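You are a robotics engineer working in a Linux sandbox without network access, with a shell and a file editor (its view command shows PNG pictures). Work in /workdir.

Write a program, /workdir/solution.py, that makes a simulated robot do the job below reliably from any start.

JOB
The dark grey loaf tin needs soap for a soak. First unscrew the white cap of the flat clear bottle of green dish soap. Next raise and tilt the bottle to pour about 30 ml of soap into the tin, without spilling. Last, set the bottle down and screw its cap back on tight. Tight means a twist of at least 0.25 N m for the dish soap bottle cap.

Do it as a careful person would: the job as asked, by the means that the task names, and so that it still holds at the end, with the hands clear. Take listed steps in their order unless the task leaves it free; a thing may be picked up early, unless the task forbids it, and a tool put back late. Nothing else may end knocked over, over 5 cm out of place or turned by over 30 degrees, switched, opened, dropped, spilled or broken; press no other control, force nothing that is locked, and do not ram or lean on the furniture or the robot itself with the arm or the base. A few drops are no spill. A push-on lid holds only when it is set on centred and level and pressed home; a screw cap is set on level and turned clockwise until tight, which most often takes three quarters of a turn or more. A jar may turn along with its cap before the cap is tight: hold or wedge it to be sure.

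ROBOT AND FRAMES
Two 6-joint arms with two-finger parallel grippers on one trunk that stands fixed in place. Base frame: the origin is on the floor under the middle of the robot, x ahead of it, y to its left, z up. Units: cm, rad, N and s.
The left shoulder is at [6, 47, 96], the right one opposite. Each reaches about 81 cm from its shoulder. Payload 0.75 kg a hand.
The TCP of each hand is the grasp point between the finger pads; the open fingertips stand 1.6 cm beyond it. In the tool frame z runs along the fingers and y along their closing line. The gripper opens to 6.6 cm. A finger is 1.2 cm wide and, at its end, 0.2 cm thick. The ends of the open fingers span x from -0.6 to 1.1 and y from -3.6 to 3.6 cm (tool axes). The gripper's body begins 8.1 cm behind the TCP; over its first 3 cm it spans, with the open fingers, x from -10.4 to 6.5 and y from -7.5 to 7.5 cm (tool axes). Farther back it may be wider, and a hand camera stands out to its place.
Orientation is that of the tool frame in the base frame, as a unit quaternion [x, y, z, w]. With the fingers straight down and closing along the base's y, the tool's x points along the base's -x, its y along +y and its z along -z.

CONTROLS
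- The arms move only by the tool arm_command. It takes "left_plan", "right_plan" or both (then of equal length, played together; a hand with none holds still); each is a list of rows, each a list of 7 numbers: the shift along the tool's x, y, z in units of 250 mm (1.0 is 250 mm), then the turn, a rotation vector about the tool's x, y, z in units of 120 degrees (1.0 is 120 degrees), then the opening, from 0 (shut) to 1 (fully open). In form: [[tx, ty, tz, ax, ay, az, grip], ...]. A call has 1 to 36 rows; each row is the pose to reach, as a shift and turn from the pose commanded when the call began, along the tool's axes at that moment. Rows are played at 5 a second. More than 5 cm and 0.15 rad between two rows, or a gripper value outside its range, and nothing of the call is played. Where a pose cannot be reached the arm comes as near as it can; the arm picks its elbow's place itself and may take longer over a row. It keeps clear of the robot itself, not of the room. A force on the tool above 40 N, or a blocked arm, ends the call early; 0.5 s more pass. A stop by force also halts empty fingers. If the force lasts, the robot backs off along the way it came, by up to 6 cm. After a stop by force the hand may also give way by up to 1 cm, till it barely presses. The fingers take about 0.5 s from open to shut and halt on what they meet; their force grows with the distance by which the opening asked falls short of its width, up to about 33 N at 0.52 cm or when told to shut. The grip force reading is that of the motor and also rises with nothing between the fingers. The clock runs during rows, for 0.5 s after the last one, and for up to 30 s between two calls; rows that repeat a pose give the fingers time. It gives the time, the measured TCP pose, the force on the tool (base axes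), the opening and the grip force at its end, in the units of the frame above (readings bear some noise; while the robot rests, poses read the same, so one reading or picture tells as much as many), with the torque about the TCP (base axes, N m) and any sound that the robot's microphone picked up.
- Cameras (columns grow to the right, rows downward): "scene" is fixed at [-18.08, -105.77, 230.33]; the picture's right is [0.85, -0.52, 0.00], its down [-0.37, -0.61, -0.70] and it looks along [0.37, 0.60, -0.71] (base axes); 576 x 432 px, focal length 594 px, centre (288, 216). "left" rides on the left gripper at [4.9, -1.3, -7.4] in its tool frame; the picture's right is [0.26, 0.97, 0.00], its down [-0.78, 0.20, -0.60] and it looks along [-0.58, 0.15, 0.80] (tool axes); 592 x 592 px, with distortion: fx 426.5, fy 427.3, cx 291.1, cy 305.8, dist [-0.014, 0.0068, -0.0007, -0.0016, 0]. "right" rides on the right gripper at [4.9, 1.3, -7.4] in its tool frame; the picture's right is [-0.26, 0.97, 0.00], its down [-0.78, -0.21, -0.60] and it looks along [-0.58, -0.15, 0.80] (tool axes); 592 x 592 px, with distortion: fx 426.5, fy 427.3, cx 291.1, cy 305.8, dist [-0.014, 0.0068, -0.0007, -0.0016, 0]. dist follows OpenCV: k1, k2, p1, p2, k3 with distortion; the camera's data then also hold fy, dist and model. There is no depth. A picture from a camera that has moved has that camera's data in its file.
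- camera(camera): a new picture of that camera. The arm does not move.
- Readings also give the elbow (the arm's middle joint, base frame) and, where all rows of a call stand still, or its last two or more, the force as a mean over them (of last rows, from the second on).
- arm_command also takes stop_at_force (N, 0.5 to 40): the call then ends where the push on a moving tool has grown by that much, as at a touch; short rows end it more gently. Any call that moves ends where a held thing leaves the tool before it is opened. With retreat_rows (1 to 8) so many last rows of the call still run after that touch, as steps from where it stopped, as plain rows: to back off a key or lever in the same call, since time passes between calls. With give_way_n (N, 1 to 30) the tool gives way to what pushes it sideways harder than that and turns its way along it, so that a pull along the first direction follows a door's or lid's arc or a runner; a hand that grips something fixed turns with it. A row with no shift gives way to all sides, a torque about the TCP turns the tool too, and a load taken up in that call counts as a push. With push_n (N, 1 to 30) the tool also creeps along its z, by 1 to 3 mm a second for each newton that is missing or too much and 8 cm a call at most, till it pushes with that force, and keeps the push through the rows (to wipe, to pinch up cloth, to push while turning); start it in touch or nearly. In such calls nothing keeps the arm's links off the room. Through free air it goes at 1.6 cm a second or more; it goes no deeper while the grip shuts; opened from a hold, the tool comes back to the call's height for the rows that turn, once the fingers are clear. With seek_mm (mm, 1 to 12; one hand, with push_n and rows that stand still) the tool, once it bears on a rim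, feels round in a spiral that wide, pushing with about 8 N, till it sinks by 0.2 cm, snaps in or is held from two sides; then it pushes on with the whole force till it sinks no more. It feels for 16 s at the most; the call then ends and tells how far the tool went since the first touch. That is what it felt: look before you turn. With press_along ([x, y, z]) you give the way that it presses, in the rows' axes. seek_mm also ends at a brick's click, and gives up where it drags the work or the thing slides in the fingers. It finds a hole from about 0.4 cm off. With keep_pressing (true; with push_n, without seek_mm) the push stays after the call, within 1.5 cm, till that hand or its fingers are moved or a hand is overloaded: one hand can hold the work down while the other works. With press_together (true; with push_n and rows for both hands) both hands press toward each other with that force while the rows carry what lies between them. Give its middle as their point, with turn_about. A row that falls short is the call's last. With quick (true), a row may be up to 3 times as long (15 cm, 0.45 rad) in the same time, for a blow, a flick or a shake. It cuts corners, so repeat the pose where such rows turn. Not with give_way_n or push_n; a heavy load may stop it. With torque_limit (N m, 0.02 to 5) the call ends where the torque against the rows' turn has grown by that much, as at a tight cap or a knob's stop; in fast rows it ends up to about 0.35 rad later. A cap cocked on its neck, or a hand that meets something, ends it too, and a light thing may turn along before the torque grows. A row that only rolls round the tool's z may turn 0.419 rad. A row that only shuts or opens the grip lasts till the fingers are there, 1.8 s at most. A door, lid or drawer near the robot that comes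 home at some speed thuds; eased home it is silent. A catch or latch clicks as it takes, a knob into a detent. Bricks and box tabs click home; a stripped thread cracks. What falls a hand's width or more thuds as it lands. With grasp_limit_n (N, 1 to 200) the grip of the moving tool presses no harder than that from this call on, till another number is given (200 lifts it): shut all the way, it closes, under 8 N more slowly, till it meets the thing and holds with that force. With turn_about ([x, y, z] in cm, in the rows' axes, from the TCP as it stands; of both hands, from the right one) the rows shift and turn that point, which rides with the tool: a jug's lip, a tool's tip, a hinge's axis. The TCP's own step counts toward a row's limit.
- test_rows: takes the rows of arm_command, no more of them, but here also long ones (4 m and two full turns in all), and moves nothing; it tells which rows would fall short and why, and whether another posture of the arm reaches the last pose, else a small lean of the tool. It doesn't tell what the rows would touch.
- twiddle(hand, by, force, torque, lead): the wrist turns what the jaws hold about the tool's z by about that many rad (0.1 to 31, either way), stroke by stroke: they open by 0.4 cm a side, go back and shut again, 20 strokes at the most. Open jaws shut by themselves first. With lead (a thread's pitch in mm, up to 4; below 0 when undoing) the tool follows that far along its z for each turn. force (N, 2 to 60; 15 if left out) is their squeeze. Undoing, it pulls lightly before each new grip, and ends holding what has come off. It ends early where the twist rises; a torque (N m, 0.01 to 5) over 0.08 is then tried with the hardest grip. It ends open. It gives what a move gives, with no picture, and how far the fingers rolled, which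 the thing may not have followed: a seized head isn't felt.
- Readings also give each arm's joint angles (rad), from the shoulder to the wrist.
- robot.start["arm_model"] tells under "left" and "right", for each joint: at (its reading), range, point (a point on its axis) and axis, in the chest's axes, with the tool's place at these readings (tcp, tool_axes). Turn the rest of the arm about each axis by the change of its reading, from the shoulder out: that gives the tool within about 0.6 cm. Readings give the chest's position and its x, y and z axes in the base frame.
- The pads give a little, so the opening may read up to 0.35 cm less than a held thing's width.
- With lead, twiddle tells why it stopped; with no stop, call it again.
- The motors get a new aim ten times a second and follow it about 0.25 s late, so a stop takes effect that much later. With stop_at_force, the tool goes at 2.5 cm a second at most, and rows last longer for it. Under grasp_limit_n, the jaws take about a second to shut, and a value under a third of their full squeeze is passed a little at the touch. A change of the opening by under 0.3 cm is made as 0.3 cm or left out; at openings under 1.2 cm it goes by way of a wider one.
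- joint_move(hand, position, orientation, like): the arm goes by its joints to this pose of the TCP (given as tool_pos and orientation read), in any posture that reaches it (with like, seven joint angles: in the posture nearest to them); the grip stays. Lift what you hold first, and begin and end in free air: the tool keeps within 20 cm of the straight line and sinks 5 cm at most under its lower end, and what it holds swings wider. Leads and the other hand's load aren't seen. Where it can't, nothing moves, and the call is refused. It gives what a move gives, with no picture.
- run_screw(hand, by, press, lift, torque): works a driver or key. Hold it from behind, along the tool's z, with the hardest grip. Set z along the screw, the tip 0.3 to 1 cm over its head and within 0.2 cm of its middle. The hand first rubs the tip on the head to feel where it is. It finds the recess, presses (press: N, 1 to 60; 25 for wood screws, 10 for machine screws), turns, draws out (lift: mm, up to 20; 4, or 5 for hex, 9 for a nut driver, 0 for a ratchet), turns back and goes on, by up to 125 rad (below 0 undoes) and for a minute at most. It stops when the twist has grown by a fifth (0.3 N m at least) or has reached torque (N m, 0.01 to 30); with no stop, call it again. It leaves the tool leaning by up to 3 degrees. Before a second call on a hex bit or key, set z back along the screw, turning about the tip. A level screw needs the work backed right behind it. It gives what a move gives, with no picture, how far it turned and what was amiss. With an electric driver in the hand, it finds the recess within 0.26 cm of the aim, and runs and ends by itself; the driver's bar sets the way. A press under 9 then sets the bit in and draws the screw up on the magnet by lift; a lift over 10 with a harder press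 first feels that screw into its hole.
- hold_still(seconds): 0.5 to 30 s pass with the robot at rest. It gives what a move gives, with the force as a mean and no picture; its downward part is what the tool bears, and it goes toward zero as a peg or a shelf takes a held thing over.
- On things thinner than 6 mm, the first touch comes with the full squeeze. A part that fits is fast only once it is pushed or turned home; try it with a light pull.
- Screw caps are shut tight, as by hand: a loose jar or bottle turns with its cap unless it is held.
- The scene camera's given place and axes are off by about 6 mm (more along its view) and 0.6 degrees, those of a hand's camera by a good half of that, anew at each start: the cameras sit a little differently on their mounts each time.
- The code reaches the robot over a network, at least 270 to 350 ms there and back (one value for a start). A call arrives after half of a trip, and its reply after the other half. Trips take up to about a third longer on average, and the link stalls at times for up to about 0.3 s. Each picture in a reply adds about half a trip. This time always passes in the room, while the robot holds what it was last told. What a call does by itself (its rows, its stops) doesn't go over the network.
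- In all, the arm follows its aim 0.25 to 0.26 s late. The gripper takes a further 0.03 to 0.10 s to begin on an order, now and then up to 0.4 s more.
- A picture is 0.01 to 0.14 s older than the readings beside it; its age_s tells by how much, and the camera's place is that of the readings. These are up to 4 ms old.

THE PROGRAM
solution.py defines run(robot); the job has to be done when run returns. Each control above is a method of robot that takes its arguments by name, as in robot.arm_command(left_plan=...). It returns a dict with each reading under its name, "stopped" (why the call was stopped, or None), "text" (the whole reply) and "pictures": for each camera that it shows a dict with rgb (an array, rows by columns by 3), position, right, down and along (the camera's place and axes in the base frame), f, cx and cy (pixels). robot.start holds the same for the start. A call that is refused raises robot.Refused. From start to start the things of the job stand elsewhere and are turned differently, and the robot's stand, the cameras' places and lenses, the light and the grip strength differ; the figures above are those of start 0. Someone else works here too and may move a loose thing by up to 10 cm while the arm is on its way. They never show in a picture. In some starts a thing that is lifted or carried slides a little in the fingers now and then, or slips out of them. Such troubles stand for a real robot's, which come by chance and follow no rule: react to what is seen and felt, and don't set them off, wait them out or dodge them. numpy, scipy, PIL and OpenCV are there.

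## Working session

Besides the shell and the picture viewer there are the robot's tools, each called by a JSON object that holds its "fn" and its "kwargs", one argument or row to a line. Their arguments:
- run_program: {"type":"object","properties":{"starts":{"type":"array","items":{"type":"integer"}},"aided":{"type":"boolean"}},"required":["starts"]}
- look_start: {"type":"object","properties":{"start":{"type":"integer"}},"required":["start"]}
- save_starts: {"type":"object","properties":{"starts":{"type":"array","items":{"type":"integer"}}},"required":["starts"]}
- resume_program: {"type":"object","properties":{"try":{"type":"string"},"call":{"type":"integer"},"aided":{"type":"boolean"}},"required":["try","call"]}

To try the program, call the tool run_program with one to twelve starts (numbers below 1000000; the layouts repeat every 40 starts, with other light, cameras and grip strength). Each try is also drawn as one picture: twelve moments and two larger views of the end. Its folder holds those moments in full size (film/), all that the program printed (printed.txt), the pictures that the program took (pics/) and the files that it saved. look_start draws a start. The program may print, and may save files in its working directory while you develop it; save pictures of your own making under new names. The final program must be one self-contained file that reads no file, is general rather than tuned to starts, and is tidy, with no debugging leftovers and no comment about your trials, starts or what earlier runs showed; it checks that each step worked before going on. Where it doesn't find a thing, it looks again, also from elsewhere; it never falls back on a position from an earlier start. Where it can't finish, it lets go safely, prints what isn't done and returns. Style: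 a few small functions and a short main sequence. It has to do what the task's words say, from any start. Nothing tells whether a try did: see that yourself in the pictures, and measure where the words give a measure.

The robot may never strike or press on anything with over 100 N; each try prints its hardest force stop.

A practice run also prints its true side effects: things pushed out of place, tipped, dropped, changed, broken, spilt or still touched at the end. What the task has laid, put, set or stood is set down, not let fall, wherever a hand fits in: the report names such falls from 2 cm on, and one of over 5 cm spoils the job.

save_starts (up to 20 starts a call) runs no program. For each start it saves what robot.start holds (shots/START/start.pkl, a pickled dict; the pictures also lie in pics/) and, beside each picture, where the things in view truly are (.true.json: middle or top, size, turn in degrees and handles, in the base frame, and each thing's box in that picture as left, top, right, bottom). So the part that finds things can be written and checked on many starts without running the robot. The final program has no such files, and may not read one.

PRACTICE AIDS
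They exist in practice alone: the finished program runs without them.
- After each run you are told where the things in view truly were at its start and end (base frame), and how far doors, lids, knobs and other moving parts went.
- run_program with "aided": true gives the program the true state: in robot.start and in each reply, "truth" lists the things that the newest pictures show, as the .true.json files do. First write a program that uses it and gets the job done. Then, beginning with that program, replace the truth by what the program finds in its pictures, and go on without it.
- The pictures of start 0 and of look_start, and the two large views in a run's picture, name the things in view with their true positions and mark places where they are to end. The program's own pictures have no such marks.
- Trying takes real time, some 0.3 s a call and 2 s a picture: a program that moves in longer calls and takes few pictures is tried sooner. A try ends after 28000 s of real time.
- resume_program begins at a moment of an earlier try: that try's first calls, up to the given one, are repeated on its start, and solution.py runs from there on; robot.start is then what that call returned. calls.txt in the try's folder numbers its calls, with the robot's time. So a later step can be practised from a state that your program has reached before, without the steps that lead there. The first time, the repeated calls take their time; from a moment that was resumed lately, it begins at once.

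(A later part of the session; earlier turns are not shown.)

```bash
cd /workdir; cat src/c_see.py
```

```text
# ---------------------------------------------------------------- shapes

def rings(sections, power=2.0, count=48):
    """Level superellipses, one for each (height, half length, half width)."""
    height, a, b = np.array(sections, float).T[:, :, None]
    t = np.linspace(0, 2 * np.pi, count, endpoint=False)
    radius = (np.abs(np.cos(t)) ** power + np.abs(np.sin(t)) ** power) ** (-1 / power)
    return np.stack(np.broadcast_arrays(a * radius * np.cos(t), b * radius * np.sin(t), height), axis=-1)


def along_loop(points):
    return np.roll(points, -1, axis=-2) - np.roll(points, 1, axis=-2)


def unit(v):
    return v / np.linalg.norm(v, axis=-1, keepdims=True)


def skin(sections, power=2.0, spacing=0.25):
    """Points and normals of a smooth surface through the sections."""
    sections = np.array(sections, float)
    run = np.r_[0, np.cumsum(np.linalg.norm(np.diff(sections[:, :2], axis=0), axis=1))]
    points = rings(np.transpose([np.interp(np.arange(0, run[-1], spacing), run, c) for c in sections.T]), power)
    return points, unit(np.cross(along_loop(points), np.gradient(points, axis=0)))


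def oblong(height, a, b, corner):
    """A level rectangle with round corners, as evenly spaced points."""
    t = np.linspace(0, 2 * np.pi, 41) + 1e-3
    way = np.c_[np.cos(t), np.sin(t)]
    line = np.sign(way) * [a - corner, b - corner] + corner * way
    run = np.r_[0, np.cumsum(np.linalg.norm(np.diff(line, axis=0), axis=1))]
    return np.c_[np.transpose([np.interp(np.arange(0, run[-1], 0.8), run, c) for c in line.T]),
                 np.full(len(np.arange(0, run[-1], 0.8)), height)]


def label(low, high, half, side):
    """The border of a label on one of the bottle's flat sides."""
    x, z, _ = rings([(0, half, (high - low) / 2)], 4)[0].T
    z = z + (low + high) / 2
    a, b = (np.interp(z, *np.transpose(BODY)[[0, k]]) for k in (1, 2))
    return np.c_[x, side * b * (1 - np.abs(x / a) ** 2.6) ** (1 / 2.6), z]


class Shape:
    """Smooth surfaces and closed lines, about a point on the worktop."""

    def __init__(self, skins=(), loops=(), hidden=None):
        self.skins, self.loops, self.hidden = skins, loops, hidden

    def outline(self, eye):
        """Points of the edges that show from eye, and the way that they run."""
        parts = [(loop, along_loop(loop)) for loop in self.loops]
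        for points, normals in self.skins:
            front = np.sum(normals * (points - eye), axis=-1) < 0
            rim = front & ~ndimage.minimum_filter(front, footprint=[[0, 1, 0], [1, 1, 1], [0, 1, 0]], mode="nearest")
            parts.append((points[rim], np.cross(normals[rim], points[rim] - eye)))
        points, ways = (np.concatenate(column) for column in zip(*parts))
        shown = ~self.hidden(points, eye) if self.hidden else np.ones(len(points), bool)
        return points[shown], ways[shown]


def crossing(points, eye, height):
    """Where the sight lines to the points pass through a height."""
    return (eye + (points - eye) * ((eye[2] - height) / (eye[2] - points[..., 2:])))[..., :2]


def behind_rim(points, eye):
    return (points[..., 2] < 6) & np.any(np.abs(crossing(points, eye, 6.7)) > [11.6, 5.6], axis=-1)


def behind_cap(points, eye):
    return (points[:, 2] < 19.5) & (np.min([np.linalg.norm(crossing(points, eye, h), axis=1) for h in (20, 21.6)], 0) < 1.5)


BODY = [(0, 3.0, 1.5), (0.05, 3.4, 1.85), (0.4, 3.7, 2.1), (3, 3.92, 2.25), (4.5, 3.95, 2.25), (8, 3.75, 2.2),
        (10, 3.5, 2.1), (12.5, 3.33, 2.0), (14, 3.55, 2.1), (15.5, 3.8, 2.2), (16.5, 3.6, 2.15), (17.5, 3.1, 2.1),
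        (18.3, 2.4, 1.9), (18.9, 1.3, 1.3)]
CAP_SKIN = skin([(h, r, r) for h, r in ((19.9, 1.3), (19.9, 1.58), (20.3, 1.58), (20.4, 1.48), (21.55, 1.46),
                                        (21.7, 1.3), (21.7, 1.0))], spacing=0.1)
CAP_RIM = rings([(21.62, 1.42, 1.42)])[0]
CAP = Shape([CAP_SKIN], [CAP_RIM])
BOTTLE = Shape([CAP_SKIN, skin(BODY, 2.6, 0.4)], [CAP_RIM, label(1.7, 13, 3.0, -1), label(2.7, 10.6, 2.6, 1)], behind_cap)
OPEN = Shape([skin(BODY, 2.6, 0.4)], list(rings([(21.3, 1.27, 1.27), (21.3, 1.05, 1.05)])))
TIN = Shape([], [oblong(6.65, 12.5, 6.5, 1.6), oblong(6.65, 11.7, 5.7, 0.9), oblong(0.3, 10.5, 4.5, 0.5)], behind_rim)
FLOOR = np.mgrid[-10.4:10.5:0.2, -4.4:4.5:0.2, 0.4:1].reshape(3, -1).T
INSIDE = np.mgrid[-8:8.1:0.5, -2:2.1:0.5, 0:1].reshape(3, -1).T       # where the soap may land


# ---------------------------------------------------------------- pictures

class View:
    """A picture of a hand's camera, with its edges and the part that the fingers leave free."""
    FINGER = np.array([[-0.8, -0.1, 1.8], [1.3, -0.1, 1.8], [-2.2, 0, -5], [-2.2, 3.2, -5], [2.9, 3.2, -5]])

    def __init__(self, picture, arm):
        self.lens = np.array([[picture["f"], 0, picture["cx"]], [0, picture.get("fy", picture["f"]), picture["cy"]],
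                              [0, 0, 1]])
        self.rgb = cv2.undistort(np.asarray(picture["rgb"], np.uint8), self.lens,
                                 np.array(picture.get("dist", [0] * 5), float)).astype(np.float32)
        self.eye, self.pivot = np.array(picture["position"]), arm.pos
        self.axes = np.array([picture["right"], picture["down"], picture["along"]])
        self.free = np.zeros(self.rgb.shape[:2], np.uint8)
        self.free[4:-4, 4:-4] = 1
        for side in (1, -1):
            self.hide((self.FINGER + [0, arm.opening / 2, 0]) * [1, side, 1] @ arm.axes.T + arm.pos)
        smooth = np.sqrt(cv2.GaussianBlur(self.rgb, (0, 0), 0.8) + 8)
        gradient = cv2.Sobel(smooth, -1, 1, 0) + 1j * cv2.Sobel(smooth, -1, 0, 1)
        power = np.sum(np.abs(gradient) ** 2, axis=2)
        self.edges = np.sum(gradient ** 2, axis=2) / (power + 3)

    def pixels(self, points):
        """Places in the picture as column + i row."""
        q = (points - self.eye) @ (self.lens @ self.axes).T
        return (q[..., 0] + 1j * q[..., 1]) / np.maximum(q[..., 2], 0.5)

    def hide(self, points):
        at = self.pixels(points)
        cv2.fillConvexPoly(self.free, cv2.convexHull(np.c_[at.real, at.imag].astype(np.int32)), 0)

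    def sample(self, image, at):
        rows, columns = image.shape[:2]
        return image[np.clip(at.imag + 0.5, 0, rows - 1).astype(int), np.clip(at.real + 0.5, 0, columns - 1).astype(int)]

    def place(self, points, poses):
        """Where the camera takes the points to be; a pose is x, y, z, yaw and the camera's own lean."""
        lean = Rotation.from_rotvec(poses[:, 4:] @ np.eye(2, 3), degrees=True).as_matrix()
        spin = Rotation.from_rotvec(poses[:, 3:4] * UP, degrees=True).as_matrix()
        shift = np.einsum("mij,mj->mi", lean, poses[:, :3] - self.pivot) + self.pivot
        return points @ np.swapaxes(lean @ spin, 1, 2) + shift[:, None]

    def trace(self, shape, pose, poses):
        points, ways = shape.outline(turn(UP, -pose[3]) @ (self.eye - pose[:3]))
        at = self.pixels(self.place(points, poses))
        way = self.pixels(self.place(points + 0.1 * unit(ways), poses)) - at
        return at, way / (np.abs(way) + 1e-9)

    def match(self, shape, pose, poses, field):
        """For each pose, how well the picture's edges follow the outline, and what share of it is in view."""
        at, way = self.trace(shape, pose, poses)
        return -np.mean((self.sample(field, at) * np.conj(way) ** 2).real, axis=1), self.sample(self.free, at).mean(axis=1)

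    def find(self, shape, guess, span, coarse=0.5, count=4000):
        """The pose within span of guess (x, y, z, yaw) at which the shape's edges fit best, and how well."""
        rng = np.random.default_rng(0)
        guess, span = np.r_[guess, 0, 0], np.r_[span, 7, 7]
        poses, best = guess + span * rng.uniform(-1, 1, (count, 6)) * [1, 1, 0.5, 1, 0.5, 0.5], guess
        widest = coarse * self.lens[0, 0] / np.linalg.norm(guess[:3] + 15 * UP - self.eye)
        for blur in np.geomspace(max(widest, 1.5), 0.6, 12):
            field = ndimage.gaussian_filter(self.edges * self.free, blur) * self.free
            fits, seen = np.hstack([self.match(shape, best, part, field)
                                    for part in np.array_split(poses, len(poses) // 500)])
            off = ((poses - guess) / (span + 1e-6)) ** 2
            cost = 0.03 * off[:, [2, 4, 5]].sum(axis=1) + (off.max(axis=1) > 1) - fits / (seen + 0.3)
            order = np.argsort(cost)[:40]
            best, fit = poses[order[0]], fits[order[0]] / max(seen[order[0]], 0.4)
            at, way = self.trace(shape, best, best + 0.02 * np.r_[np.zeros((1, 6)), np.diag(span)])
            slope = (((at[1:] - at[0]) * np.conj(way[0])).imag / (0.02 * blur))[:, self.sample(self.free, at[0]) > 0]
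            spread = np.linalg.inv(slope @ slope.T / max(slope.shape[1], 1) + 12 * np.eye(6))
            steps = rng.multivariate_normal(np.zeros(6), 0.3 * spread, (24, 40)) * span
            poses = np.r_[poses[order], (poses[order] + steps).reshape(-1, 6)]
        return best, fit
```

```bash
cd /workdir; cat src/d_job.py
```

```text
# ---------------------------------------------------------------- finding things

def overview(arm, heading, pitch):
    """A picture from high up, and the middle of the worktop that it shows."""
    axes = attitude(heading, pitch, 165)
    arm.go(arm.shoulder + 23 * ahead(heading) + 50.5 * UP + arm.HAND * axes[:, 2], axes, within=4)
    return arm.look(), arm.shoulder + 62 * ahead(heading)


def search_bottle(view, middle, reach):
    return max((view.find(BOTTLE, [*middle[:2], COUNTER, yaw], [reach, reach, 1.5, 30], 0.3, 2000 + 500 * reach)
                for yaw in range(0, 360, 45)), key=lambda found: found[1])


def find_tin(left):
    """The tin's pose, and the x of the worktop's front edge, where its speckles end."""
    for heading, pitch in ((-35, 38), (-20, 34), (-50, 42), (-35, 38)):
        view, middle = overview(left, heading, pitch)
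        tin, fit = view.find(TIN, [*middle[:2], COUNTER, 0], [22, 25, 1.5, 100], 0.8, 30000)
        if fit > 0.6:
            x, y = np.mgrid[45:18:-0.25, 0:28:0.125]
            at = view.pixels(view.place(np.dstack([x, y, 0 * x]).reshape(-1, 3), tin[None] * [0, 0, 1, 0, 1, 1]))
            grey = np.log(view.sample(view.rgb, at.reshape(x.shape)).mean(axis=2) + 10)
            grain = np.median(np.abs(ndimage.gaussian_filter1d(grey, 1.5) - ndimage.gaussian_filter1d(grey, 4)), axis=1)
            return tin, x[np.argmax(np.cumsum(grain - 0.45 * np.percentile(grain, 80))), 0]
    raise Failed("the tin is not to be seen")


def close_in(arm, guess, pitch, roll, behind):
    """The bottle's pose as this arm reads it, from a wide and a close look at its top; None if it isn't there."""
    def look_from(back, above):
        heading = arm.facing(guess)
        arm.go(on_top(guess, above) - back * ahead(heading), attitude(heading, pitch, roll), within=0.8)
        return arm.look()

    for _ in range(3):
        guess, fit = search_bottle(look_from(12, 6), guess, 13)
        if fit < 0.3:
            return None
        bottle, fit = search_bottle(look_from(behind, 2.5), guess, 3)
        if fit > 0.3 and np.linalg.norm(bottle[:2] - guess[:2]) < 2:
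            return bottle
    return None


def find_bottle(right, guess=None):
    for heading, pitch in ((36, 32), (50, 36), (22, 32), (62, 45), (36, 24)):
        bottle = None if guess is None else close_in(right, guess, 0, 165, 5.5)
        if bottle is not None:
            return bottle
        guess, _ = search_bottle(*overview(right, heading, pitch), 22)
    raise Failed("the bottle is not to be seen")


def floor_colour(view, tin):
    """How green each point of the tin's floor looks; nan where it doesn't show."""
    at = view.pixels(view.place(FLOOR, tin[None])[0])
    red, green, blue = view.sample(cv2.GaussianBlur(view.rgb, (0, 0), 1.5), at).T
    shown = view.sample(view.free, at) & ~behind_rim(FLOOR, turn(UP, -tin[3]) @ (view.eye - tin[:3]))
    return np.where(shown, (2 * green - red - blue) / (red + green + blue + 30), np.nan)


def puddle(greener):
    """The soap in ml, from the round puddle that fits the part of the floor that has turned green."""
    shown = np.isfinite(greener)
    points, vote = FLOOR[shown, :2], np.where(greener[shown] > 0.04, 1.0, -0.6)
    best = (8, 0, (0, 0))
    for centre in np.mgrid[-9:9:0.4, -4:4.1:0.4].reshape(2, -1).T if (vote > 0).sum() > 8 else ():
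        distance = np.linalg.norm(points - centre, axis=1)
        order = np.argsort(distance)
        score = np.cumsum(vote[order])
        best = max(best, (score.max(), distance[order[score.argmax()]], tuple(centre)))
    puddle.best = best
    return FILM * 0.04 * np.sum(np.linalg.norm(FLOOR[:, :2] - best[2], axis=1) < best[1])


def on_top(bottle, above=0.0):
    return bottle[:3] + (CAP_TOP + above) * UP


def plumb(pose):
    """The turn that sets a hand truly level, from the lean that its camera saw."""
    return Rotation.from_rotvec([*pose[4:], 0], degrees=True).as_matrix()


def on_tin(points, tin):
    return np.asarray(points) @ turn(UP, tin[3]).T + tin[:3]


def tin_gap(points, tin):
    beyond = np.abs((points - tin[:3]) @ turn(UP, tin[3]))[..., :2] - np.array(TIN_SIZE[:2]) / 2
    return np.linalg.norm(np.maximum(beyond, 0), axis=-1) + np.minimum(beyond.max(axis=-1), 0)


def worktop_points(x_from, x_to, y_from, y_to):
    return np.mgrid[x_from:x_to:0.5, y_from:y_to:0.5, COUNTER:COUNTER + 1].reshape(3, -1).T


# ---------------------------------------------------------------- the job

class Job:
    def __init__(self, robot):
        self.robot, self.left, self.right = robot, Arm(robot, "left"), Arm(robot, "right")
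        self.cap_off = self.lifted = False

    # Getting ready

    def pull_tin(self):
        """The left hand draws the tin nearer by its rim if the bottle's mouth wouldn't get well over it."""
        left = self.left
        for _ in range(3):
            tin, _ = find_tin(left)
            short = self.right.distance(on_tin(INSIDE, tin)).min() - POUR_REACH
            if short < 0:
                return
            sides = on_tin([[12.1, 0, 6.2], [0, 6.1, 6.2], [-12.1, 0, 6.2], [0, -6.1, 6.2]], tin)
            side = np.argmin(left.distance(sides))
            rim, heading = sides[side], left.facing(sides[side])
            axes = attitude(heading, 80, wrap(heading - tin[3] - 90 * (side + 1), 180))
            shift = -(short + 2.5) * ahead(self.right.facing(tin))
            left.go(rim + 6 * UP, axes, 1)
            left.go(rim, axes, 0.5, step=1.5)
            if left.fingers(0) > 0.15:
                left.glide(rim + shift, axes)
            left.fingers(1)
            left.go(left.pos + 7 * UP, within=2)

    def choose_spot(self):
        """A place for the bottle that both hands reach, clear of the tin and of the worktop's edge."""
        self.tin, edge = find_tin(self.left)

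        def room(p):
            hand = p + np.array([[-8, -7.5, 0], [-14, -7.5, 0]]) @ turn(UP, self.right.facing(p)).T
            return min(p[0] - edge - 4.5, tin_gap(p, self.tin) - 6, tin_gap(hand, self.tin).min() - 2,
                       42 - self.left.distance(p), 77 - self.right.distance(p))
        self.spot = max(worktop_points(edge, 50, 0, 40), key=room)
        self.heading = self.right.facing(self.spot)
        self.room = room(self.spot), edge

    def way_round_tin(self, start):
        """The corner of the shortest way to the spot that keeps the bottle off the tin."""
        corners = worktop_points(self.spot[0] - 2, max(start[0], self.spot[0]) + 1,
                                 min(start[1], self.spot[1]) - 5, self.spot[1])
        share = np.linspace(0.1, 1, 19)[:, None, None]
        legs = [end + share * (corners - end) for end in (start, self.spot)]
        gap = tin_gap(np.concatenate(legs), self.tin).min(axis=0)
        length = sum(np.linalg.norm((corners - end)[:, :2], axis=1) for end in (start, self.spot))
        return corners[np.argmin(length - 20 * np.minimum(gap, 8))]

    def fetch(self):
        """The right hand takes the bottle by its cap and stands it where both hands reach it."""
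        right, guess = self.right, None
        for _ in range(6):
            bottle = find_bottle(right, guess)
            cap, heading = on_top(bottle, -0.7), right.facing(bottle)
            axes = plumb(bottle) @ attitude(heading, 0)
            right.go(cap - 5.5 * ahead(heading) + 3 * UP, axes, 1)
            right.go(cap - 4.5 * ahead(heading), axes, 0.3)
            right.go(cap, axes, 0.3, step=1.5)
            try:
                if 2.4 < right.fingers(0) < 3.3:
                    right.rest()
                    self.choose_spot()
                    right.go(cap + 1.8 * UP, axes, step=1.5)
                    for place in (self.way_round_tin(bottle[:3]), self.spot):
                        right.glide(np.r_[place[:2], cap[2] + 1.8], turn(UP, right.facing(place) - heading) @ axes)
                    right.lower(np.r_[self.spot[:2], cap[2]], turn(UP, self.heading - heading) @ axes)
                    return self.back_off()
            except Slipped:
                pass
            guess = np.r_[right.pos[:2], COUNTER]
            self.back_off()
        raise Failed("the bottle couldn't be brought within reach of both hands")

    def back_off(self):
        self.right.rest()
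        self.right.fingers(1)
        self.right.go(self.right.pos - 7 * self.right.axes[:, 2], within=1.5, step=2)

    def park(self):
        """The left hand waits above the height of the bottle and out of its way."""
        left = self.left
        heading = left.facing(self.spot) + 15
        left.go(left.shoulder + 21 * ahead(heading) + 24 * UP, attitude(heading, 90), within=3)

    def over_cap(self, guess, last_roll):
        """The bottle's pose for the left hand; two looks half a turn apart cancel the camera's own offset."""
        left = self.left
        first = close_in(left, guess, 90, last_roll - 160, 0)
        if first is None:
            raise Failed("the left hand doesn't see the bottle")
        left.go(on_top(first, 2.5), attitude(left.facing(first), 90, last_roll), 0.8)
        second, fit = left.look().find(BOTTLE, first[:4], [2, 2, 1, 20], 0.25)
        return (first + second) / 2 if fit > 0.3 else first

    def grip_cap(self, bottle, roll):
        left = self.left
        self.upright = plumb(bottle) @ attitude(left.facing(bottle), 90)
        axes = self.upright @ turn(UP, roll)
        left.go(on_top(bottle, 2.5), axes, 0.4)
        left.go(on_top(bottle, 0.25), axes, 0.15, step=1.5)
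        left.rest()
        return 2.6 < left.fingers(0) < 3.3

    def square_up(self):
        """The left hand turns the bottle until its narrow side faces the right hand."""
        left, bottle = self.left, self.spot
        self.right.go(self.right.pos - 8 * self.right.axes[:, 2], within=2)
        self.park()
        for _ in range(4):
            bottle = self.over_cap(bottle, 80)
            askew = wrap(self.heading - bottle[3], 180)
            if abs(askew) < 10:
                self.bottle = bottle
                return self.park()
            if self.grip_cap(bottle, 80):
                left.roll(-np.radians(askew), rate=0.15)
            left.fingers(1)
            left.go(on_top(bottle, 3), within=1)
        raise Failed("the bottle couldn't be turned to suit the right hand")

    def hold_bottle(self):
        right = self.right
        for _ in range(3):
            bottle = find_bottle(right, self.bottle)
            self.offset, self.level = (bottle[:3] - self.bottle[:3]) * [1, 1, 0], plumb(bottle)
            heading = self.heading + np.clip(wrap(bottle[3] - self.heading, 180), -12, 12)
            waist, axes = self.stand = bottle[:3] + GRIP_HEIGHT * UP, self.level @ attitude(heading, 0)
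            right.go(on_top(bottle, 2.5) - 8 * ahead(heading), axes, 1)
            right.go(waist - 7 * ahead(heading), axes, 0.4)
            if self.grip_waist():
                return
            self.back_off()
        raise Failed("the right hand didn't get hold of the bottle")

    def grip_waist(self):
        """The right hand closes on the bottle's flat sides and holds it down on the worktop."""
        right = self.right
        right.fingers(1)
        right.go(*self.stand, 0.3, step=1.5)
        held = 3.5 < right.fingers(0) < 4.6
        right.rest(1.5 * held)
        return held

    # Opening

    def unscrew(self):
        left, right = self.left, self.right
        for _ in range(3):
            if self.grip_cap(self.over_cap(self.bottle, 160), 160):
                self.seat, standing = left.pos, self.right_height()
                left.roll(-2.8, rise=0.3, rate=0.25)
                left.fingers(0.8)
                left.roll(2.8)
                left.fingers(0)
                left.roll(-5.6, rise=0.4, rate=0.25)
                left.go(self.seat + 2 * UP, step=1, within=3)
                if left.fingers(0) > 2.6 and left.pos[2] - self.seat[2] - (self.right_height() - standing) > 1.2:
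                    self.cap_off = True
                    left.go(self.seat + 4 * UP, within=1, step=2)
                    return self.park()
                left.go(self.seat + 0.5 * UP, step=1)
            left.fingers(1)
            left.go(left.pos + 4 * UP, within=1)
        raise Failed("the cap didn't come off")

    def right_height(self):
        self.right.read(self.robot.hold_still(seconds=0.5))
        return self.right.pos[2]

    # Pouring

    def tipped(self, point, tilt):
        """The right hand's pose with the bottle tilted so far towards a point."""
        heading = self.right.facing(point) - 27
        pos = point + self.offset - (MOUTH_HEIGHT - GRIP_HEIGHT) * ahead(heading + 90)
        pos[2] = COUNTER + np.interp(tilt, [30, 60], [GRIP_HEIGHT + 11, 18.5])
        return pos, self.level @ attitude(heading, 0, -tilt)

    def pour_point(self):
        """The point nearest to the tin's middle over which the right hand can bring the bottle's mouth."""
        points = on_tin(INSIDE, self.tin)
        stretch = np.array([self.right.stretch(*self.tipped(p, 0)) for p in points])
        if stretch.min() > 0.998:
            raise Failed("the tin stands out of reach")
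        self.inside = INSIDE[np.argmin(np.linalg.norm(INSIDE * [1, 3, 0], axis=1) + 2000 * np.maximum(stretch - 0.985, 0))]
        return on_tin(self.inside, self.tin)

    def hold_high(self):
        """A pose in which the right wrist bends down, the way that leaves it room to roll."""
        self.right.go(self.right.shoulder + 66 * ahead(self.heading) + 22 * UP, attitude(self.heading, 15), 2, step=2.5)

    def raise_bottle(self):
        right, (waist, axes) = self.right, self.stand
        for _ in range(3):
            try:
                self.lifted = True
                right.go(waist + 1.5 * UP, axes, step=1.5)
                right.go(waist + 8 * UP, axes, within=1.5, step=2)
                return self.hold_high()
            except Slipped:
                self.lifted = False
                if not self.grip_waist():
                    break
        raise Failed("the bottle slipped out of the right hand")

    def watch_tin(self):
        """The left hand, cap and all, looks down into the tin past its fingers; gives the picture."""
        left, axes = self.left, attitude(-58, 66)
        across = axes.T @ ahead(self.tin[3])
        axes = axes @ turn(UP, wrap(np.degrees(np.arctan2(across[1], across[0])) - 15, 180) - 60)
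        for distance in range(37, 20, -2):
            pos = self.tin[:3] - axes @ (distance * np.array([-0.19, 0.05, 1]) + [3.5, -0.9, 0])
            if left.stretch(pos, axes) < 0.97:
                break
        left.go(pos, axes, within=2)
        left.rest()
        return left.look()

    def aim_mouth(self):
        """Bring the bottle's mouth over the tin, where it stands now; gives the colour of the dry floor."""
        right = self.right
        right.go(*self.tipped(self.pour_point(), 0), within=1, step=2.5)
        right.go(*self.tipped(self.pour_point(), 30), within=1)
        for _ in range(4):
            right.go(*self.tipped(self.pour_point(), 60), within=0.5, step=2)
            right.rest()
            view = self.watch_tin()
            tin, fit = view.find(TIN, self.tin[:4], [12, 12, 1.5, 40], 0.6, 20000)
            if fit < 0.45:
                self.tin, _ = find_tin(self.left)
                continue
            moved, self.tin = np.linalg.norm(tin[:2] - self.tin[:2]), tin
            if moved < 0.7:
                return floor_colour(view, tin)
        raise Failed("the bottle couldn't be aimed at the tin")

    def pour(self):
        """Tilt by small steps until soap runs, and back when the puddle is about to have its size."""
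        right, dry, tilt, soap = self.right, self.aim_mouth(), 60, 0
        while tilt < 125:
            before, soap = soap, puddle(floor_colour(self.left.look(), self.tin) - dry)
            if soap + 1.2 * (soap - before) > SOAP:
                break
            step = 3 if tilt < 80 else 1.5 if soap < 2 else 0.5
            if soap - before < 1.5:
                tilt += step
                right.roll(-np.radians(step), rate=0.03)
            else:
                self.robot.hold_still(seconds=0.5)
            self.tilt = tilt
        right.roll(np.radians(tilt - 60), rate=0.12)
        self.robot.hold_still(seconds=3)
        soap = puddle(floor_colour(self.left.look(), self.tin) - dry)
        self.soap = soap

    # Closing

    def set_down(self):
        right, (waist, axes) = self.right, self.stand
        self.park()
        for tilt in (30, 0):
            right.go(*self.tipped(self.pour_point(), tilt), within=1.5)
        self.hold_high()
        right.go(waist + 8 * UP, axes, 1, step=2.5)
        right.go(waist + 3 * UP, axes, 0.4, step=2)
        right.lower(waist + 0.5 * UP, axes)
        right.rest()
        self.lifted = False
        if not self.grip_waist():
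            raise Failed("the right hand didn't get hold of the open bottle")

    def over_neck(self, axes):
        """Where the left hand has to be for the cap to sit tight, from a picture of both cap and neck."""
        left, out = self.left, ahead(self.left.facing(self.seat))
        for back, above in ((3, 3), (4, 4.5), (2.2, 3.5)):
            left.go(self.seat + above * UP - back * out, axes, 0.5)
            view = left.look()
            cap, cap_fit = view.find(CAP, [*(left.pos - (CAP_TOP + 0.25) * UP), 0], [1, 1, 1, 0], 0.1)
            view.hide(view.place(CAP_SKIN[0].reshape(-1, 3), cap[None])[0])
            neck, neck_fit = view.find(OPEN, [*self.seat[:2], COUNTER, self.heading], [2, 2, 1, 15], 0.2)
            if cap_fit > 0.5 and neck_fit > 0.3:
                return left.pos + np.diff(view.place(np.array([MOUTH_HEIGHT * UP]), np.array([cap, neck])), axis=0)[0, 0]
        return self.seat

    def seat_cap(self):
        """Set the cap on the neck, and feel round with it until it sinks over the rim."""
        left, axes = self.left, self.upright @ turn(UP, -160)
        left.go(self.seat + 7 * UP - 8 * ahead(left.facing(self.seat)), axes, within=2)
        for _ in range(4):
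            goal = self.goal = self.over_neck(axes)
            left.go(goal + 3 * UP, axes, 0.3)
            left.go(goal + 2 * UP, axes, 0.12, step=1)
            left.bear_down([left.aim] * 10)
            for radius in (0.25, 0.4, 0.55, 0.7, 0.85, 1.0, None):
                if left.opening < 2.5:
                    raise Slipped("the cap is lost")
                if -0.5 < left.pos[2] - goal[2] < 0.85:
                    self.cap_off = False
                    return
                if radius:
                    left.stir(radius)
            left.go(goal + 3.5 * UP, axes, 1, step=1)
        raise Failed("the cap didn't go onto the neck")

    def tighten(self):
        """Turn clockwise, stroke by stroke, until the twist has risen twice in a row."""
        left, stops, turned = self.left, 0, 0
        for _ in range(7):
            before = left.joints[6]
            stopped = left.roll(before + 2.8, rise=-0.15, rate=0.15, torque_limit=0.33)
            turned += before - left.joints[6]
            stops = stops + 1 if stopped and "torque" in stopped else 0
            left.rest()
            if stops > 1 and before - left.joints[6] < 0.6:
                if turned < 3:
                    raise Failed("the cap jams on its thread")
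                return
            left.fingers(0.8)
            left.roll(left.joints[6])
            left.fingers(0)
        raise Failed("the cap doesn't get tight")

    def let_go(self):
        left, right = self.left, self.right
        left.fingers(1)
        left.go(left.pos + 3.5 * UP, within=1)
        self.park()
        self.back_off()
        right.go(right.pos - 8 * right.axes[:, 2] + 4 * UP, within=2)


def run(robot):
    job = Job(robot)
    job.pull_tin()
    job.fetch()
    job.square_up()
    job.hold_bottle()
    job.unscrew()
    job.raise_bottle()
    job.pour()
    job.set_down()
    job.seat_cap()
    job.tighten()
    job.let_go()
```

```bash
cd /workdir; cat dev/hook.py; cat dev/side.py; cat dev/side0.py; cat dev/h.py; cat dev/redo.py; cat dev/show.sh; cat dev/level2.py; ls dev
```

```text
# ---- development logging
import pickle, builtins, traceback, sys
_out = open('out.txt', 'w')
def log(*a): builtins.print(*a, file=_out, flush=True)
print = log
np.set_printoptions(precision=2, suppress=True, linewidth=170)
def _where():
    f = sys._getframe(2); names = []
    while f and f.f_code.co_name != 'run':
        names.append(f.f_code.co_name); f = f.f_back
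    return '<'.join(n for n in names if n not in ('send', 'drive', '<listcomp>', '<genexpr>', 'job', '_run', 'look', 'look_from', '_find', '_search', 'g', 'attempt'))
class Spy:
    def __init__(s, robot):
        s._r = robot; s.start = robot.start; s.Refused = robot.Refused; s.LOG = []; s.last = robot.start; s.n = 0; s.T = {}; s.note(robot.start)
    def note(s, r):
        for t in r.get('truth', []): s.T[t['name']] = t
    def brief(s):
        return ' '.join(f"{k}{t['centre']} y{t['yaw']:.0f} t{t['tilt']}" for k, t in (('B', s.T.get('dish soap bottle')), ('C', s.T.get('dish soap bottle cap'))) if t)
    def __getattr__(s, name):
        f = getattr(s._r, name)
        def call(**k):
            r = f(**k); s.n += 1; s.note(r)
            if name == 'camera':
                c = k['camera']
                s.LOG.append(dict(tag=_where(), cam=c, n=s.n, pic=r['pictures'][c], r=dict(truth=list(s.T.values())), last={a: b for a, b in s.last.items() if a not in ('pictures', 'truth', 'arm_model')}))
                log(f'{s.n} PIC{len(s.LOG) - 1} {c} {_where()}')
            elif 'time' in r:
                s.last = r; h = k.get('hand') or ('left' if 'left_plan' in k else 'right')
                ex = ' | '.join(l for l in r['text'].split('\n') if not l.startswith(('left', 'right', 'chest', 'time')))
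                log(f"{s.n} {r['time']:.0f}s {h[0]} {_where()} {np.array(r[h + '_tool_pos'])} o{r[h + '_opening']} q{np.array(r[h + '_joint angles'])[[0, 1, 3, 4, 5, 6]]} F{np.round(r[h + '_ft_force'])} Mz{r[h + '_moment'][2]} {s.brief()} {r['stopped'] or ''} {ex}")
            return r
        return call
_SPY = [None]; _quiet = [0]
def _report(shape, pose, fit, guess, span):
    spy = _SPY[0]; nm = {id(BOTTLE): 'BOTTLE', id(TIN): 'TIN', id(CAP): 'CAP', id(OPEN): 'OPEN'}.get(id(shape), '?')
    t = spy.T.get({'TIN': 'loaf tin', 'CAP': 'dish soap bottle cap'}.get(nm, 'dish soap bottle')); e = ''
    if t:
        c = np.array(t['centre'], float)
        if nm in ('BOTTLE', 'OPEN') and 'dish soap bottle cap' in spy.T and nm == 'BOTTLE': c = np.array(spy.T['dish soap bottle cap']['centre'], float)
        d = pose[:3] - c + [0, 0, {'TIN': 3.5, 'OPEN': 10.7}.get(nm, 20.8)]; e = f"err{d} yaw{wrap(pose[3] - t['yaw'], 180):.0f}" + (' MISS' if np.linalg.norm(d) > 4 else '')
    spy.LOG[-1].setdefault('fits', []).append((nm, pose, fit, np.array(guess, float), span))
    log(f'   FIT {nm} {fit:.2f} {pose} {e}')
_find0 = View.find
def _find(self, shape, guess, span, *a, **k):
    pose, fit = _find0(self, shape, guess, span, *a, **k)
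    if not _quiet[0]: _report(shape, pose, fit, guess, span)
    return pose, fit
View.find = _find
_search0 = search_bottle
def _search(view, middle, reach):
    _quiet[0] = 1
    try: pose, fit = _search0(view, middle, reach)
    finally: _quiet[0] = 0
    _report(BOTTLE, pose, fit, middle, reach); return pose, fit
search_bottle = _search
_puddle0 = puddle
def puddle(g):
    v = _puddle0(g); b = puddle.best; log(f'   SOAP {v:.1f} r{b[1]:.2f} c{np.array(b[2])} score{b[0]:.0f} shown{np.isfinite(g).mean():.2f}'); return v
def _after(name, *attrs):
    f = getattr(Job, name, None)
    def g(self, *a, **k):
        r = f(self, *a, **k); log('   NOTE', name, *[f'{t}={getattr(self, t, None)}' for t in attrs], r if r is not None else ''); return r
    if f: setattr(Job, name, g)
_after('choose_spot', 'spot', 'room'); _after('over_neck', 'seat'); _after('pour', 'soap', 'tilt', 'inside'); _after('hold_bottle', 'offset')
def side_view(robot):
    right = Arm(robot, 'right'); right.read(robot.hold_still(seconds=.5))
    b = np.array(robot.T['dish soap bottle']['centre']); h = right.facing(b); R = attitude(h + 9, 36, -12)
    for d, z in ((22, 108), (18, 99)):
        pos = np.array([b[0], b[1], z]) - d * ahead(h) - R @ [4.9, 1.3, -7.4]
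        if z > 100:
            right.read(robot.joint_move(hand='right', position=pos.tolist(), orientation=Rotation.from_matrix(R).as_quat().tolist())); right.aim = (pos, R)
        else: right.send(between(right.aim, (pos, R)))
    right.look()
_run = run
def run(robot):
    spy = _SPY[0] = Spy(robot)
    try:
        _run(spy)
        if 'SIDE' in globals(): side_view(spy)
    except Exception: log(traceback.format_exc()); builtins.print(traceback.format_exc()[-600:])
    pickle.dump(spy.LOG, open('log.pkl', 'wb'))

SIDE = 1

SIDE = 1
def run(robot): pass
import sys,pickle,time,types,glob
sys.path.insert(0,'/workdir/dev')
from mont import mont
for f in ('a_head','b_arm','c_see'): exec(open(f'/workdir/src/{f}.py').read())
np.set_printoptions(precision=2,suppress=True,linewidth=170)
_c={}
def load(run):
    if run not in _c: _c.clear(); _c[run]=pickle.load(open(f'/workdir/runs/{run}/log.pkl','rb'))
    return _c[run]
def view(e):
    c,r=e['cam'],e['last']
    return View(e['pic'],types.SimpleNamespace(pos=np.array(r[c+'_tool_pos']),axes=Rotation.from_quat(r[c+'_orientation']).as_matrix(),opening=r[c+'_opening']))
def true(e,name):
    for t in e['r']['truth']:
        if t['name']==name: return np.r_[t['centre'][:2],90,t['yaw']]
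def draw(v,shape,pose,text='',crop=None,im=None):
    if im is None: im=(255*(v.rgb/255)**.7).astype('u1'); im[v.free==0]//=2
    at,_=v.trace(shape,pose,pose[None]); at=at[0]
    if crop:
        c=at.mean(); s=max(np.ptp(at.real),np.ptp(at.imag))*.65+10; k=crop/(2*s)
        M=np.array([[k,0,crop/2-k*c.real],[0,k,crop/2-k*c.imag]]); im=cv2.warpAffine(im,M,(crop,crop),flags=cv2.INTER_CUBIC); at=(at-c)*k+crop/2*(1+1j)
    for p in at: cv2.circle(im,(int(round(p.real)),int(round(p.imag))),1,(255,0,255),-1)
    if v.axes[1,2]>0: im=np.ascontiguousarray(im[::-1,::-1])
    cv2.putText(im,text,(4,16),0,.5,(255,255,0),1); return im
exec(open('/workdir/dev/h.py').read())
src=open('/workdir/src/d_job.py').read(); exec(src[src.index('def search_bottle'):src.index('def find_tin')])
pat=sys.argv[1]
for run in sys.argv[2:]:
    out=[]
    for i,e in enumerate(load(run)):
        import re
        if not re.search(pat,e['tag']): continue
        for nm,pose,fit,g,sp in e.get('fits',[]):
            v=view(e); t=true(e,'loaf tin' if nm=='TIN' else 'dish soap bottle')
            if nm=='BOTTLE' and np.isscalar(sp): p,f=search_bottle(v,g,sp)
            elif nm=='TIN': p,f=v.find(TIN,g,sp,*((0.8,30000) if sp[0]>15 else (0.6,20000)))
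            else: continue
            out.append(f"{i}{nm[0]} {fit:.2f}/{np.linalg.norm(pose[:2]-t[:2]):.1f}>{f:.2f}/{np.linalg.norm(p[:2]-t[:2]):.1f}")
    print(run,'  '.join(out),flush=True)
# show.sh RUN PATTERN [after] [width]
grep -E -A${3:-0} "$2" runs/$1/out.txt | grep -v '^--' | sed 's/ q\[[^]]*\]//; s/  */ /g; s/\[ /[/g; s/, /,/g; s/np.float64//g; s/ Mz[-0-9.]*//; s/\. /,/g; s/\.\]/]/' | cut -c1-${4:-150}
exec(open('/workdir/dev/h.py').read())
def level(run,show=None):
    e=load(run)[-1]; v=view(e); g=true(e,'dish soap bottle')
    pose,fit=max((v.find(BOTTLE,g+[0,0,0,k],[3,3,1.5,15],0.3) for k in (0,180)),key=lambda f:f[1])
    field=ndimage.gaussian_filter(v.edges,.7)*v.free; hs=np.arange(1.2,9,.02); sc=[]
    eye=turn(UP,-pose[3])@(v.eye-pose[:3])
    for h in hs:
        a,b=(np.interp(h,*np.transpose(BODY)[[0,k]])-.12 for k in (1,2)); P=rings([(h,a,b)],2.6,200)[0]
        # leave out what lies behind the labels
        t=(np.sign(eye[1])*2.0-eye[1])/(P[:,1]-eye[1]+1e-9); x=eye[0]+t*(P[:,0]-eye[0])
        ok=~((np.abs(x)<3.1)&(t<1.05)&(abs(eye[1])>2.2)); 
        at=v.pixels(v.place(P,pose[None])[0]); w=np.roll(at,-1)-np.roll(at,1); w/=abs(w)
        f=ndimage.map_coordinates(field.real,[at.imag,at.real],order=1)+1j*ndimage.map_coordinates(field.imag,[at.imag,at.real],order=1)
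        ok&=abs(w.imag)<.7
        sc.append(-np.mean((f*np.conj(w)**2).real[ok]) if ok.any() else 0)
    sc=np.array(sc); pk=[i for i in np.argsort(-sc) if sc[i]==sc[max(i-10,0):i+11].max()][:3]
    print(run,f'fit{fit:.2f}',' '.join(f'{hs[i]:.2f}({sc[i]:.2f})' for i in pk))
for r in sys.argv[1:]: level(r)
base.py
e1.py
e10.py
e11.py
e12.py
e13.py
e2.py
e3.py
e4.py
e5.py
e6.py
e7.py
e8.py
e9.py
fm.py
h.py
hook.py
level.py
level2.py
mont.py
ov.py
rect.py
redo.py
show.sh
side.py
side0.py
t.py
t1.py
t2.py
t3.py
t4.py
t5.py
t6.py
top.py
```

```bash
cd /workdir; cat dev/mont.py; for r in runs/019_*; do echo "== $r"; grep -E "PIC|FIT" $r/out.txt | grep -B1 "FIT BOTTLE" | grep -v '^--' | paste - - | sed 's/  */ /g' | awk '{printf "%s %s %s %s ", $2,$3,$4,$7; for(i=8;i<=NF;i++) if($i ~ /err/ || f){f=1; printf "%s ", $i}; f=0; print ""}' | cut -c1-120 | head -14; done
```

```text
import sys,pickle,numpy as np,cv2
def mont(ims,cols=3,out='/tmp/m.png',scale=1):
    h=max(i.shape[0] for i in ims);w=max(i.shape[1] for i in ims)
    rows=(len(ims)+cols-1)//cols
    W=np.zeros((rows*h,cols*w,3),'u1')
    for k,i in enumerate(ims):
        if i.ndim==2: i=np.dstack([i]*3)
        W[k//cols*h:k//cols*h+i.shape[0],k%cols*w:k%cols*w+i.shape[1]]=i
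    if scale!=1: W=cv2.resize(W,None,fx=scale,fy=scale,interpolation=cv2.INTER_AREA if scale<1 else cv2.INTER_CUBIC)
    cv2.imwrite(out,W[...,::-1])
def upright(p):
    im=p['rgb']
    return np.ascontiguousarray(im[::-1,::-1] if p['down'][2]>0 else im)
if __name__=='__main__':
    L=pickle.load(open(sys.argv[1]+'/log.pkl','rb'))
    idx=eval(sys.argv[2]) if len(sys.argv)>2 and sys.argv[2] else range(len(L))
    ims=[]
    for i in idx:
        im=upright(L[i]['pic']).copy(); cv2.putText(im,f"{i} {L[i]['tag']}",(5,20),0,.6,(255,255,0),2); ims.append(im)
    mont(ims,int(sys.argv[3]) if len(sys.argv)>3 else 3,scale=float(sys.argv[4]) if len(sys.argv)>4 else 1)
== runs/019_start0
PIC1 right overview<find_bottle<fetch 0.56 err[-1.68 0.82 -0.47] yaw3 
PIC2 right close_in<find_bottle<fetch 0.68 err[-0.3 -1.13 0.14] yaw-1 
PIC3 right close_in<find_bottle<fetch 0.62 err[-0.32 -1.16 0.3 ] yaw-1 
PIC5 left close_in<over_cap<square_up 0.64 err[-0.36 1.17 0.21] yaw1 
PIC6 left close_in<over_cap<square_up 0.59 err[-0.12 0.85 0.59] yaw6 
PIC7 left over_cap<square_up 0.55 err[-0.2 0.78 0.47] yaw-1 
PIC8 left close_in<over_cap<square_up 0.55 err[ 0.41 1.27 -0.16] yaw-0 
PIC9 left close_in<over_cap<square_up 0.59 err[-0.11 0.77 0.58] yaw-4 
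PIC10 left over_cap<square_up 0.63 err[-0.22 0.71 0.55] yaw5 
PIC11 right close_in<find_bottle<hold_bottle 0.76 err[-0.14 -1.09 0.09] yaw-1 
PIC12 right close_in<find_bottle<hold_bottle 0.74 err[-0.02 -0.87 0.06] yaw-1 
PIC13 left close_in<over_cap<unscrew 0.53 err[-0.49 0.82 -0.14] yaw1 
PIC14 left close_in<over_cap<unscrew 0.58 err[-0.05 0.64 0.44] yaw-1 
PIC15 left over_cap<unscrew 0.52 err[-0.35 0.79 0.49] yaw-1 
== runs/019_start13
PIC1 right overview<find_bottle<fetch 0.65 err[ 2.22 0.2 -0.95] yaw4 
PIC2 right close_in<find_bottle<fetch 0.69 err[ 0.77 -0.56 -1.33] yaw-1 
PIC3 right close_in<find_bottle<fetch 0.69 err[ 1.03 -0.45 -1.27] yaw-3 
PIC5 left close_in<over_cap<square_up 0.36 err[-1.1 -1.1 0.07] yaw-41 
PIC6 left close_in<over_cap<square_up 0.61 err[ 0.03 -0.33 0.1 ] yaw-6 
PIC7 left over_cap<square_up 0.58 err[ 0.38 -0.72 0.02] yaw-4 
PIC8 left close_in<over_cap<square_up 0.20 err[-2.24 -6.27 -0.05] yaw32 MISS 
== runs/019_start16
PIC1 right overview<find_bottle<fetch 0.69 err[-0.49 0.8 0.8 ] yaw-0 
PIC2 right close_in<find_bottle<fetch 0.39 err[ 1.35 8.87 -0.7 ] yaw62 MISS 
PIC3 right close_in<find_bottle<fetch 0.34 err[-1.21 8.24 0.53] yaw46 MISS 
PIC4 right close_in<find_bottle<fetch 0.67 err[-1.47 1.37 1.14] yaw0 
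PIC5 right close_in<find_bottle<fetch 0.69 err[-1.6 1.18 1.21] yaw0 
PIC7 left close_in<over_cap<square_up 0.25 err[-8.5 0.11 -0.57] yaw-72 MISS 
== runs/019_start17
PIC2 right overview<find_bottle<fetch 0.61 err[-1.24 -0.3 0.24] yaw2 
PIC3 right close_in<find_bottle<fetch 0.65 err[ 0.68 -2.51 0.21] yaw-1 
PIC4 right close_in<find_bottle<fetch 0.69 err[ 1.16 -2.23 0.26] yaw-2 
PIC6 left close_in<over_cap<square_up 0.67 err[-0.53 -0.26 -0.01] yaw-3 
PIC7 left close_in<over_cap<square_up 0.62 err[-0.17 -0.3 0.37] yaw-3 
PIC8 left over_cap<square_up 0.58 err[0.03 0.27 0.4 ] yaw-2 
PIC9 left close_in<over_cap<square_up 0.67 err[ 0.23 -0.29 0.83] yaw-3 
PIC10 left close_in<over_cap<square_up 0.62 err[ 0.03 -0.19 0.45] yaw-8 
PIC11 left over_cap<square_up 0.56 err[0.1 0.24 0.33] yaw1 
PIC12 right close_in<find_bottle<hold_bottle 0.76 err[ 1.37 -1.8 0.62] yaw-5 
PIC13 right close_in<find_bottle<hold_bottle 0.70 err[ 1.55 -1.39 0.59] yaw-2 
PIC14 left close_in<over_cap<unscrew 0.57 err[-1.15 0.05 -0.22] yaw-3 
PIC15 left close_in<over_cap<unscrew 0.55 err[-0.3 0. 0.16] yaw-2 
PIC16 left over_cap<unscrew 0.51 err[0.16 0.03 0.32] yaw-5 
== runs/019_start18
PIC1 right overview<find_bottle<fetch 0.66 err[ 0.56 -0.02 -0.03] yaw-1 
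PIC2 right close_in<find_bottle<fetch 0.68 err[-0.79 0.32 0.29] yaw0 
PIC3 right close_in<find_bottle<fetch 0.66 err[-0.59 0.44 0.27] yaw1 
PIC5 left close_in<over_cap<square_up 0.69 err[-0.44 -0.4 0.48] yaw0 
PIC6 left close_in<over_cap<square_up 0.57 err[ 0.03 -0.69 0.27] yaw3 
PIC7 left over_cap<square_up 0.51 err[-0.15 0.09 0.32] yaw-5 
PIC8 left close_in<over_cap<square_up 0.33 err[-9.55 2.52 -0.67] yaw18 MISS 
PIC9 left close_in<over_cap<square_up 0.29 err[-10.11 0.22 0.16] yaw3 MISS 
PIC10 left close_in<over_cap<square_up 0.29 err[-17.89 6.12 0.31] yaw-26 MISS 
== runs/019_start2
PIC1 right overview<find_bottle<fetch 0.59 err[-0.81 -0.21 0.46] yaw1 
PIC2 right close_in<find_bottle<fetch 0.61 err[-1.65 -0.49 0.95] yaw1 
PIC3 right close_in<find_bottle<fetch 0.62 err[-1.64 -0.5 0.85] yaw1 
PIC5 left close_in<over_cap<square_up 0.58 err[ 0.22 -0.53 0.35] yaw1 
PIC6 left close_in<over_cap<square_up 0.57 err[-0.52 -0.85 0.65] yaw5 
PIC7 left over_cap<square_up 0.52 err[0.09 0.34 0.62] yaw0 
PIC8 left close_in<over_cap<square_up 0.22 err[ 3.5 -2.55 0.75] yaw2 MISS 
== runs/019_start25
PIC1 right overview<find_bottle<fetch 0.62 err[ 0.37 -0.08 0.38] yaw-0 
PIC2 right close_in<find_bottle<fetch 0.65 err[-1.1 0.62 0.39] yaw2 
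PIC3 right close_in<find_bottle<fetch 0.69 err[-0.94 0.86 0.43] yaw2 
PIC5 left close_in<over_cap<square_up 0.67 err[ 0.41 0.04 -0.53] yaw2 
PIC6 left close_in<over_cap<square_up 0.64 err[-0.17 0.08 -0.04] yaw-1 
PIC7 left over_cap<square_up 0.55 err[ 0.18 -0.04 -0.2 ] yaw-0 
PIC8 left close_in<over_cap<square_up 0.66 err[0.05 0.59 0.53] yaw-2 
PIC9 left close_in<over_cap<square_up 0.61 err[-0.21 0.09 0.25] yaw-4 
PIC10 left over_cap<square_up 0.58 err[0.2 0.22 0.02] yaw2 
PIC11 right close_in<find_bottle<hold_bottle 0.78 err[-1.29 0.27 0.24] yaw5 
PIC12 right close_in<find_bottle<hold_bottle 0.73 err[-1.24 0.49 0.33] yaw0 
PIC13 left close_in<over_cap<unscrew 0.58 err[-0.39 0.58 -0.11] yaw-1 
PIC14 left close_in<over_cap<unscrew 0.57 err[-0. 0.16 -0.22] yaw-1 
PIC15 left over_cap<unscrew 0.53 err[ 0.01 -0.13 -0.01] yaw-1 
== runs/019_start30
PIC3 right overview<find_bottle<fetch 0.68 err[ -2.54 -21.55 -0.68] yaw41 MISS 
PIC4 right close_in<find_bottle<fetch 0.57 err[ -0.75 -12.36 -0.26] yaw75 MISS 
PIC5 right close_in<find_bottle<fetch 0.35 err[ 0.71 -9.38 -0.88] yaw-89 MISS 
PIC6 right close_in<find_bottle<fetch 0.74 err[ -2.88 -23.93 -0.35] yaw41 MISS 
PIC7 right close_in<find_bottle<fetch 0.39 err[ -0.96 -26.91 0.59] yaw41 MISS 
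PIC8 right close_in<find_bottle<fetch 0.63 err[ -0.54 -12.52 -0.84] yaw79 MISS 
PIC9 right close_in<find_bottle<fetch 0.32 err[ -2.09 -10.66 0.33] yaw83 MISS 
PIC10 right overview<find_bottle<fetch 0.64 err[-2.28 0.09 0.43] yaw0 
PIC11 right close_in<find_bottle<fetch 0.69 err[-0.6 -1.63 0.66] yaw-1 
PIC12 right close_in<find_bottle<fetch 0.65 err[-0.58 -1.55 0.86] yaw-3 
PIC14 left close_in<over_cap<square_up 0.69 err[-0.29 0.8 0.48] yaw-1 
PIC15 left close_in<over_cap<square_up 0.57 err[ 0.03 -0.35 0.28] yaw-7 
PIC16 left over_cap<square_up 0.55 err[0.44 1.14 0.14] yaw2 
PIC17 left close_in<over_cap<square_up 0.54 err[12.21 9.58 -0.24] yaw-62 MISS 
== runs/019_start31
PIC1 right overview<find_bottle<fetch 0.63 err[-1.08 0.4 0.14] yaw2 
PIC2 right close_in<find_bottle<fetch 0.65 err[ 0.79 -1.87 -0.25] yaw-3 
PIC3 right close_in<find_bottle<fetch 0.68 err[ 0.92 -1.99 0.03] yaw0 
PIC5 left close_in<over_cap<square_up 0.36 err[-5.21 1.13 -0.28] yaw0 MISS 
PIC6 left close_in<over_cap<square_up 0.44 err[-2.24 -1. 0.09] yaw-3 
PIC7 left close_in<over_cap<square_up 0.38 err[-3.68 0.06 -0.25] yaw8 
PIC8 left close_in<over_cap<square_up 0.65 err[-1.2 -0.57 0.43] yaw-1 
PIC9 left close_in<over_cap<square_up 0.43 err[-1.23 -0.4 0.05] yaw1 
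PIC10 left close_in<over_cap<square_up 0.59 err[-1.01 -0.65 0.51] yaw2 
PIC11 left over_cap<square_up 0.55 err[-0.33 0.02 0.57] yaw-0 
PIC12 left close_in<over_cap<square_up 0.34 err[-9.68 4.02 -0.21] yaw-9 MISS 
PIC13 left close_in<over_cap<square_up 0.34 err[-9.23 2.64 -0.31] yaw-12 MISS 
PIC14 left over_cap<square_up 0.22 err[-8.43 3.89 -0.15] yaw7 MISS 
PIC15 left close_in<over_cap<square_up 0.29 err[-20.7 11.94 0.51] yaw-38 MISS 
== runs/019_start37
== runs/019_start39
PIC1 right overview<find_bottle<fetch 0.60 err[ 0.42 -0.7 0.75] yaw-1 
PIC2 right close_in<find_bottle<fetch 0.65 err[-3.01 1.42 1.17] yaw5 
PIC3 right close_in<find_bottle<fetch 0.63 err[-2.38 1.11 1.17] yaw4 
PIC5 left close_in<over_cap<square_up 0.61 err[ 0.27 1.02 -0.16] yaw2 
PIC6 left close_in<over_cap<square_up 0.59 err[-0.01 0.36 -0.18] yaw0 
PIC7 left over_cap<square_up 0.58 err[ 0.39 0.39 -0.2 ] yaw5 
PIC8 left close_in<over_cap<square_up 0.59 err[ 0.2 0.95 -0.13] yaw2 
PIC9 left close_in<over_cap<square_up 0.58 err[-0.01 0.31 -0.16] yaw-0 
PIC10 left over_cap<square_up 0.57 err[ 0.34 0.44 -0.11] yaw4 
PIC11 right close_in<find_bottle<hold_bottle 0.79 err[-2.74 -0.43 1.16] yaw3 
PIC12 right close_in<find_bottle<hold_bottle 0.76 err[-2.55 -0.13 1.14] yaw2 
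PIC13 left close_in<over_cap<unscrew 0.61 err[ 0.17 1.11 -0.13] yaw7 
PIC14 left close_in<over_cap<unscrew 0.56 err[ 0.33 0.33 -0.28] yaw1 
PIC15 left over_cap<unscrew 0.50 err[ 0.19 0.02 -0.32] yaw3 
== runs/019_start9
PIC1 right overview<find_bottle<fetch 0.78 err[ 9.28 -24.91 -0.12] yaw-31 MISS 
PIC2 right close_in<find_bottle<fetch 0.61 err[ 12.17 -12.15 -0.34] yaw-55 MISS 
PIC3 right close_in<find_bottle<fetch 0.32 err[11.1 -9.47 0.54] yaw-11 MISS 
PIC4 right close_in<find_bottle<fetch 0.69 err[ 11.98 -23.65 0.11] yaw-35 MISS 
PIC5 right close_in<find_bottle<fetch 0.37 err[ 9.53 -25.77 -0.54] yaw-43 MISS 
PIC6 right close_in<find_bottle<fetch 0.45 err[ 1.04 -30.94 -0.73] yaw-18 MISS 
PIC7 right close_in<find_bottle<fetch 0.28 err[ 3.62 -29.82 -0.39] yaw-50 MISS 
PIC8 right overview<find_bottle<fetch 0.66 err[-1.09 -1.18 0.33] yaw-7 
PIC9 right close_in<find_bottle<fetch 0.68 err[-0.63 -1.38 0.48] yaw1 
PIC10 right close_in<find_bottle<fetch 0.70 err[-0.32 -1.13 0.59] yaw-1 
PIC12 left close_in<over_cap<square_up 0.35 err[-7.64 1.84 0.28] yaw-9 MISS 
PIC13 left close_in<over_cap<square_up 0.38 err[-8.93 0.43 -0.44] yaw32 MISS 
PIC14 left over_cap<square_up 0.29 err[-8.97 2.12 -0.45] yaw24 MISS 
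PIC15 left close_in<over_cap<square_up 0.36 err[-2.21 -1.45 -0.32] yaw-6 
```

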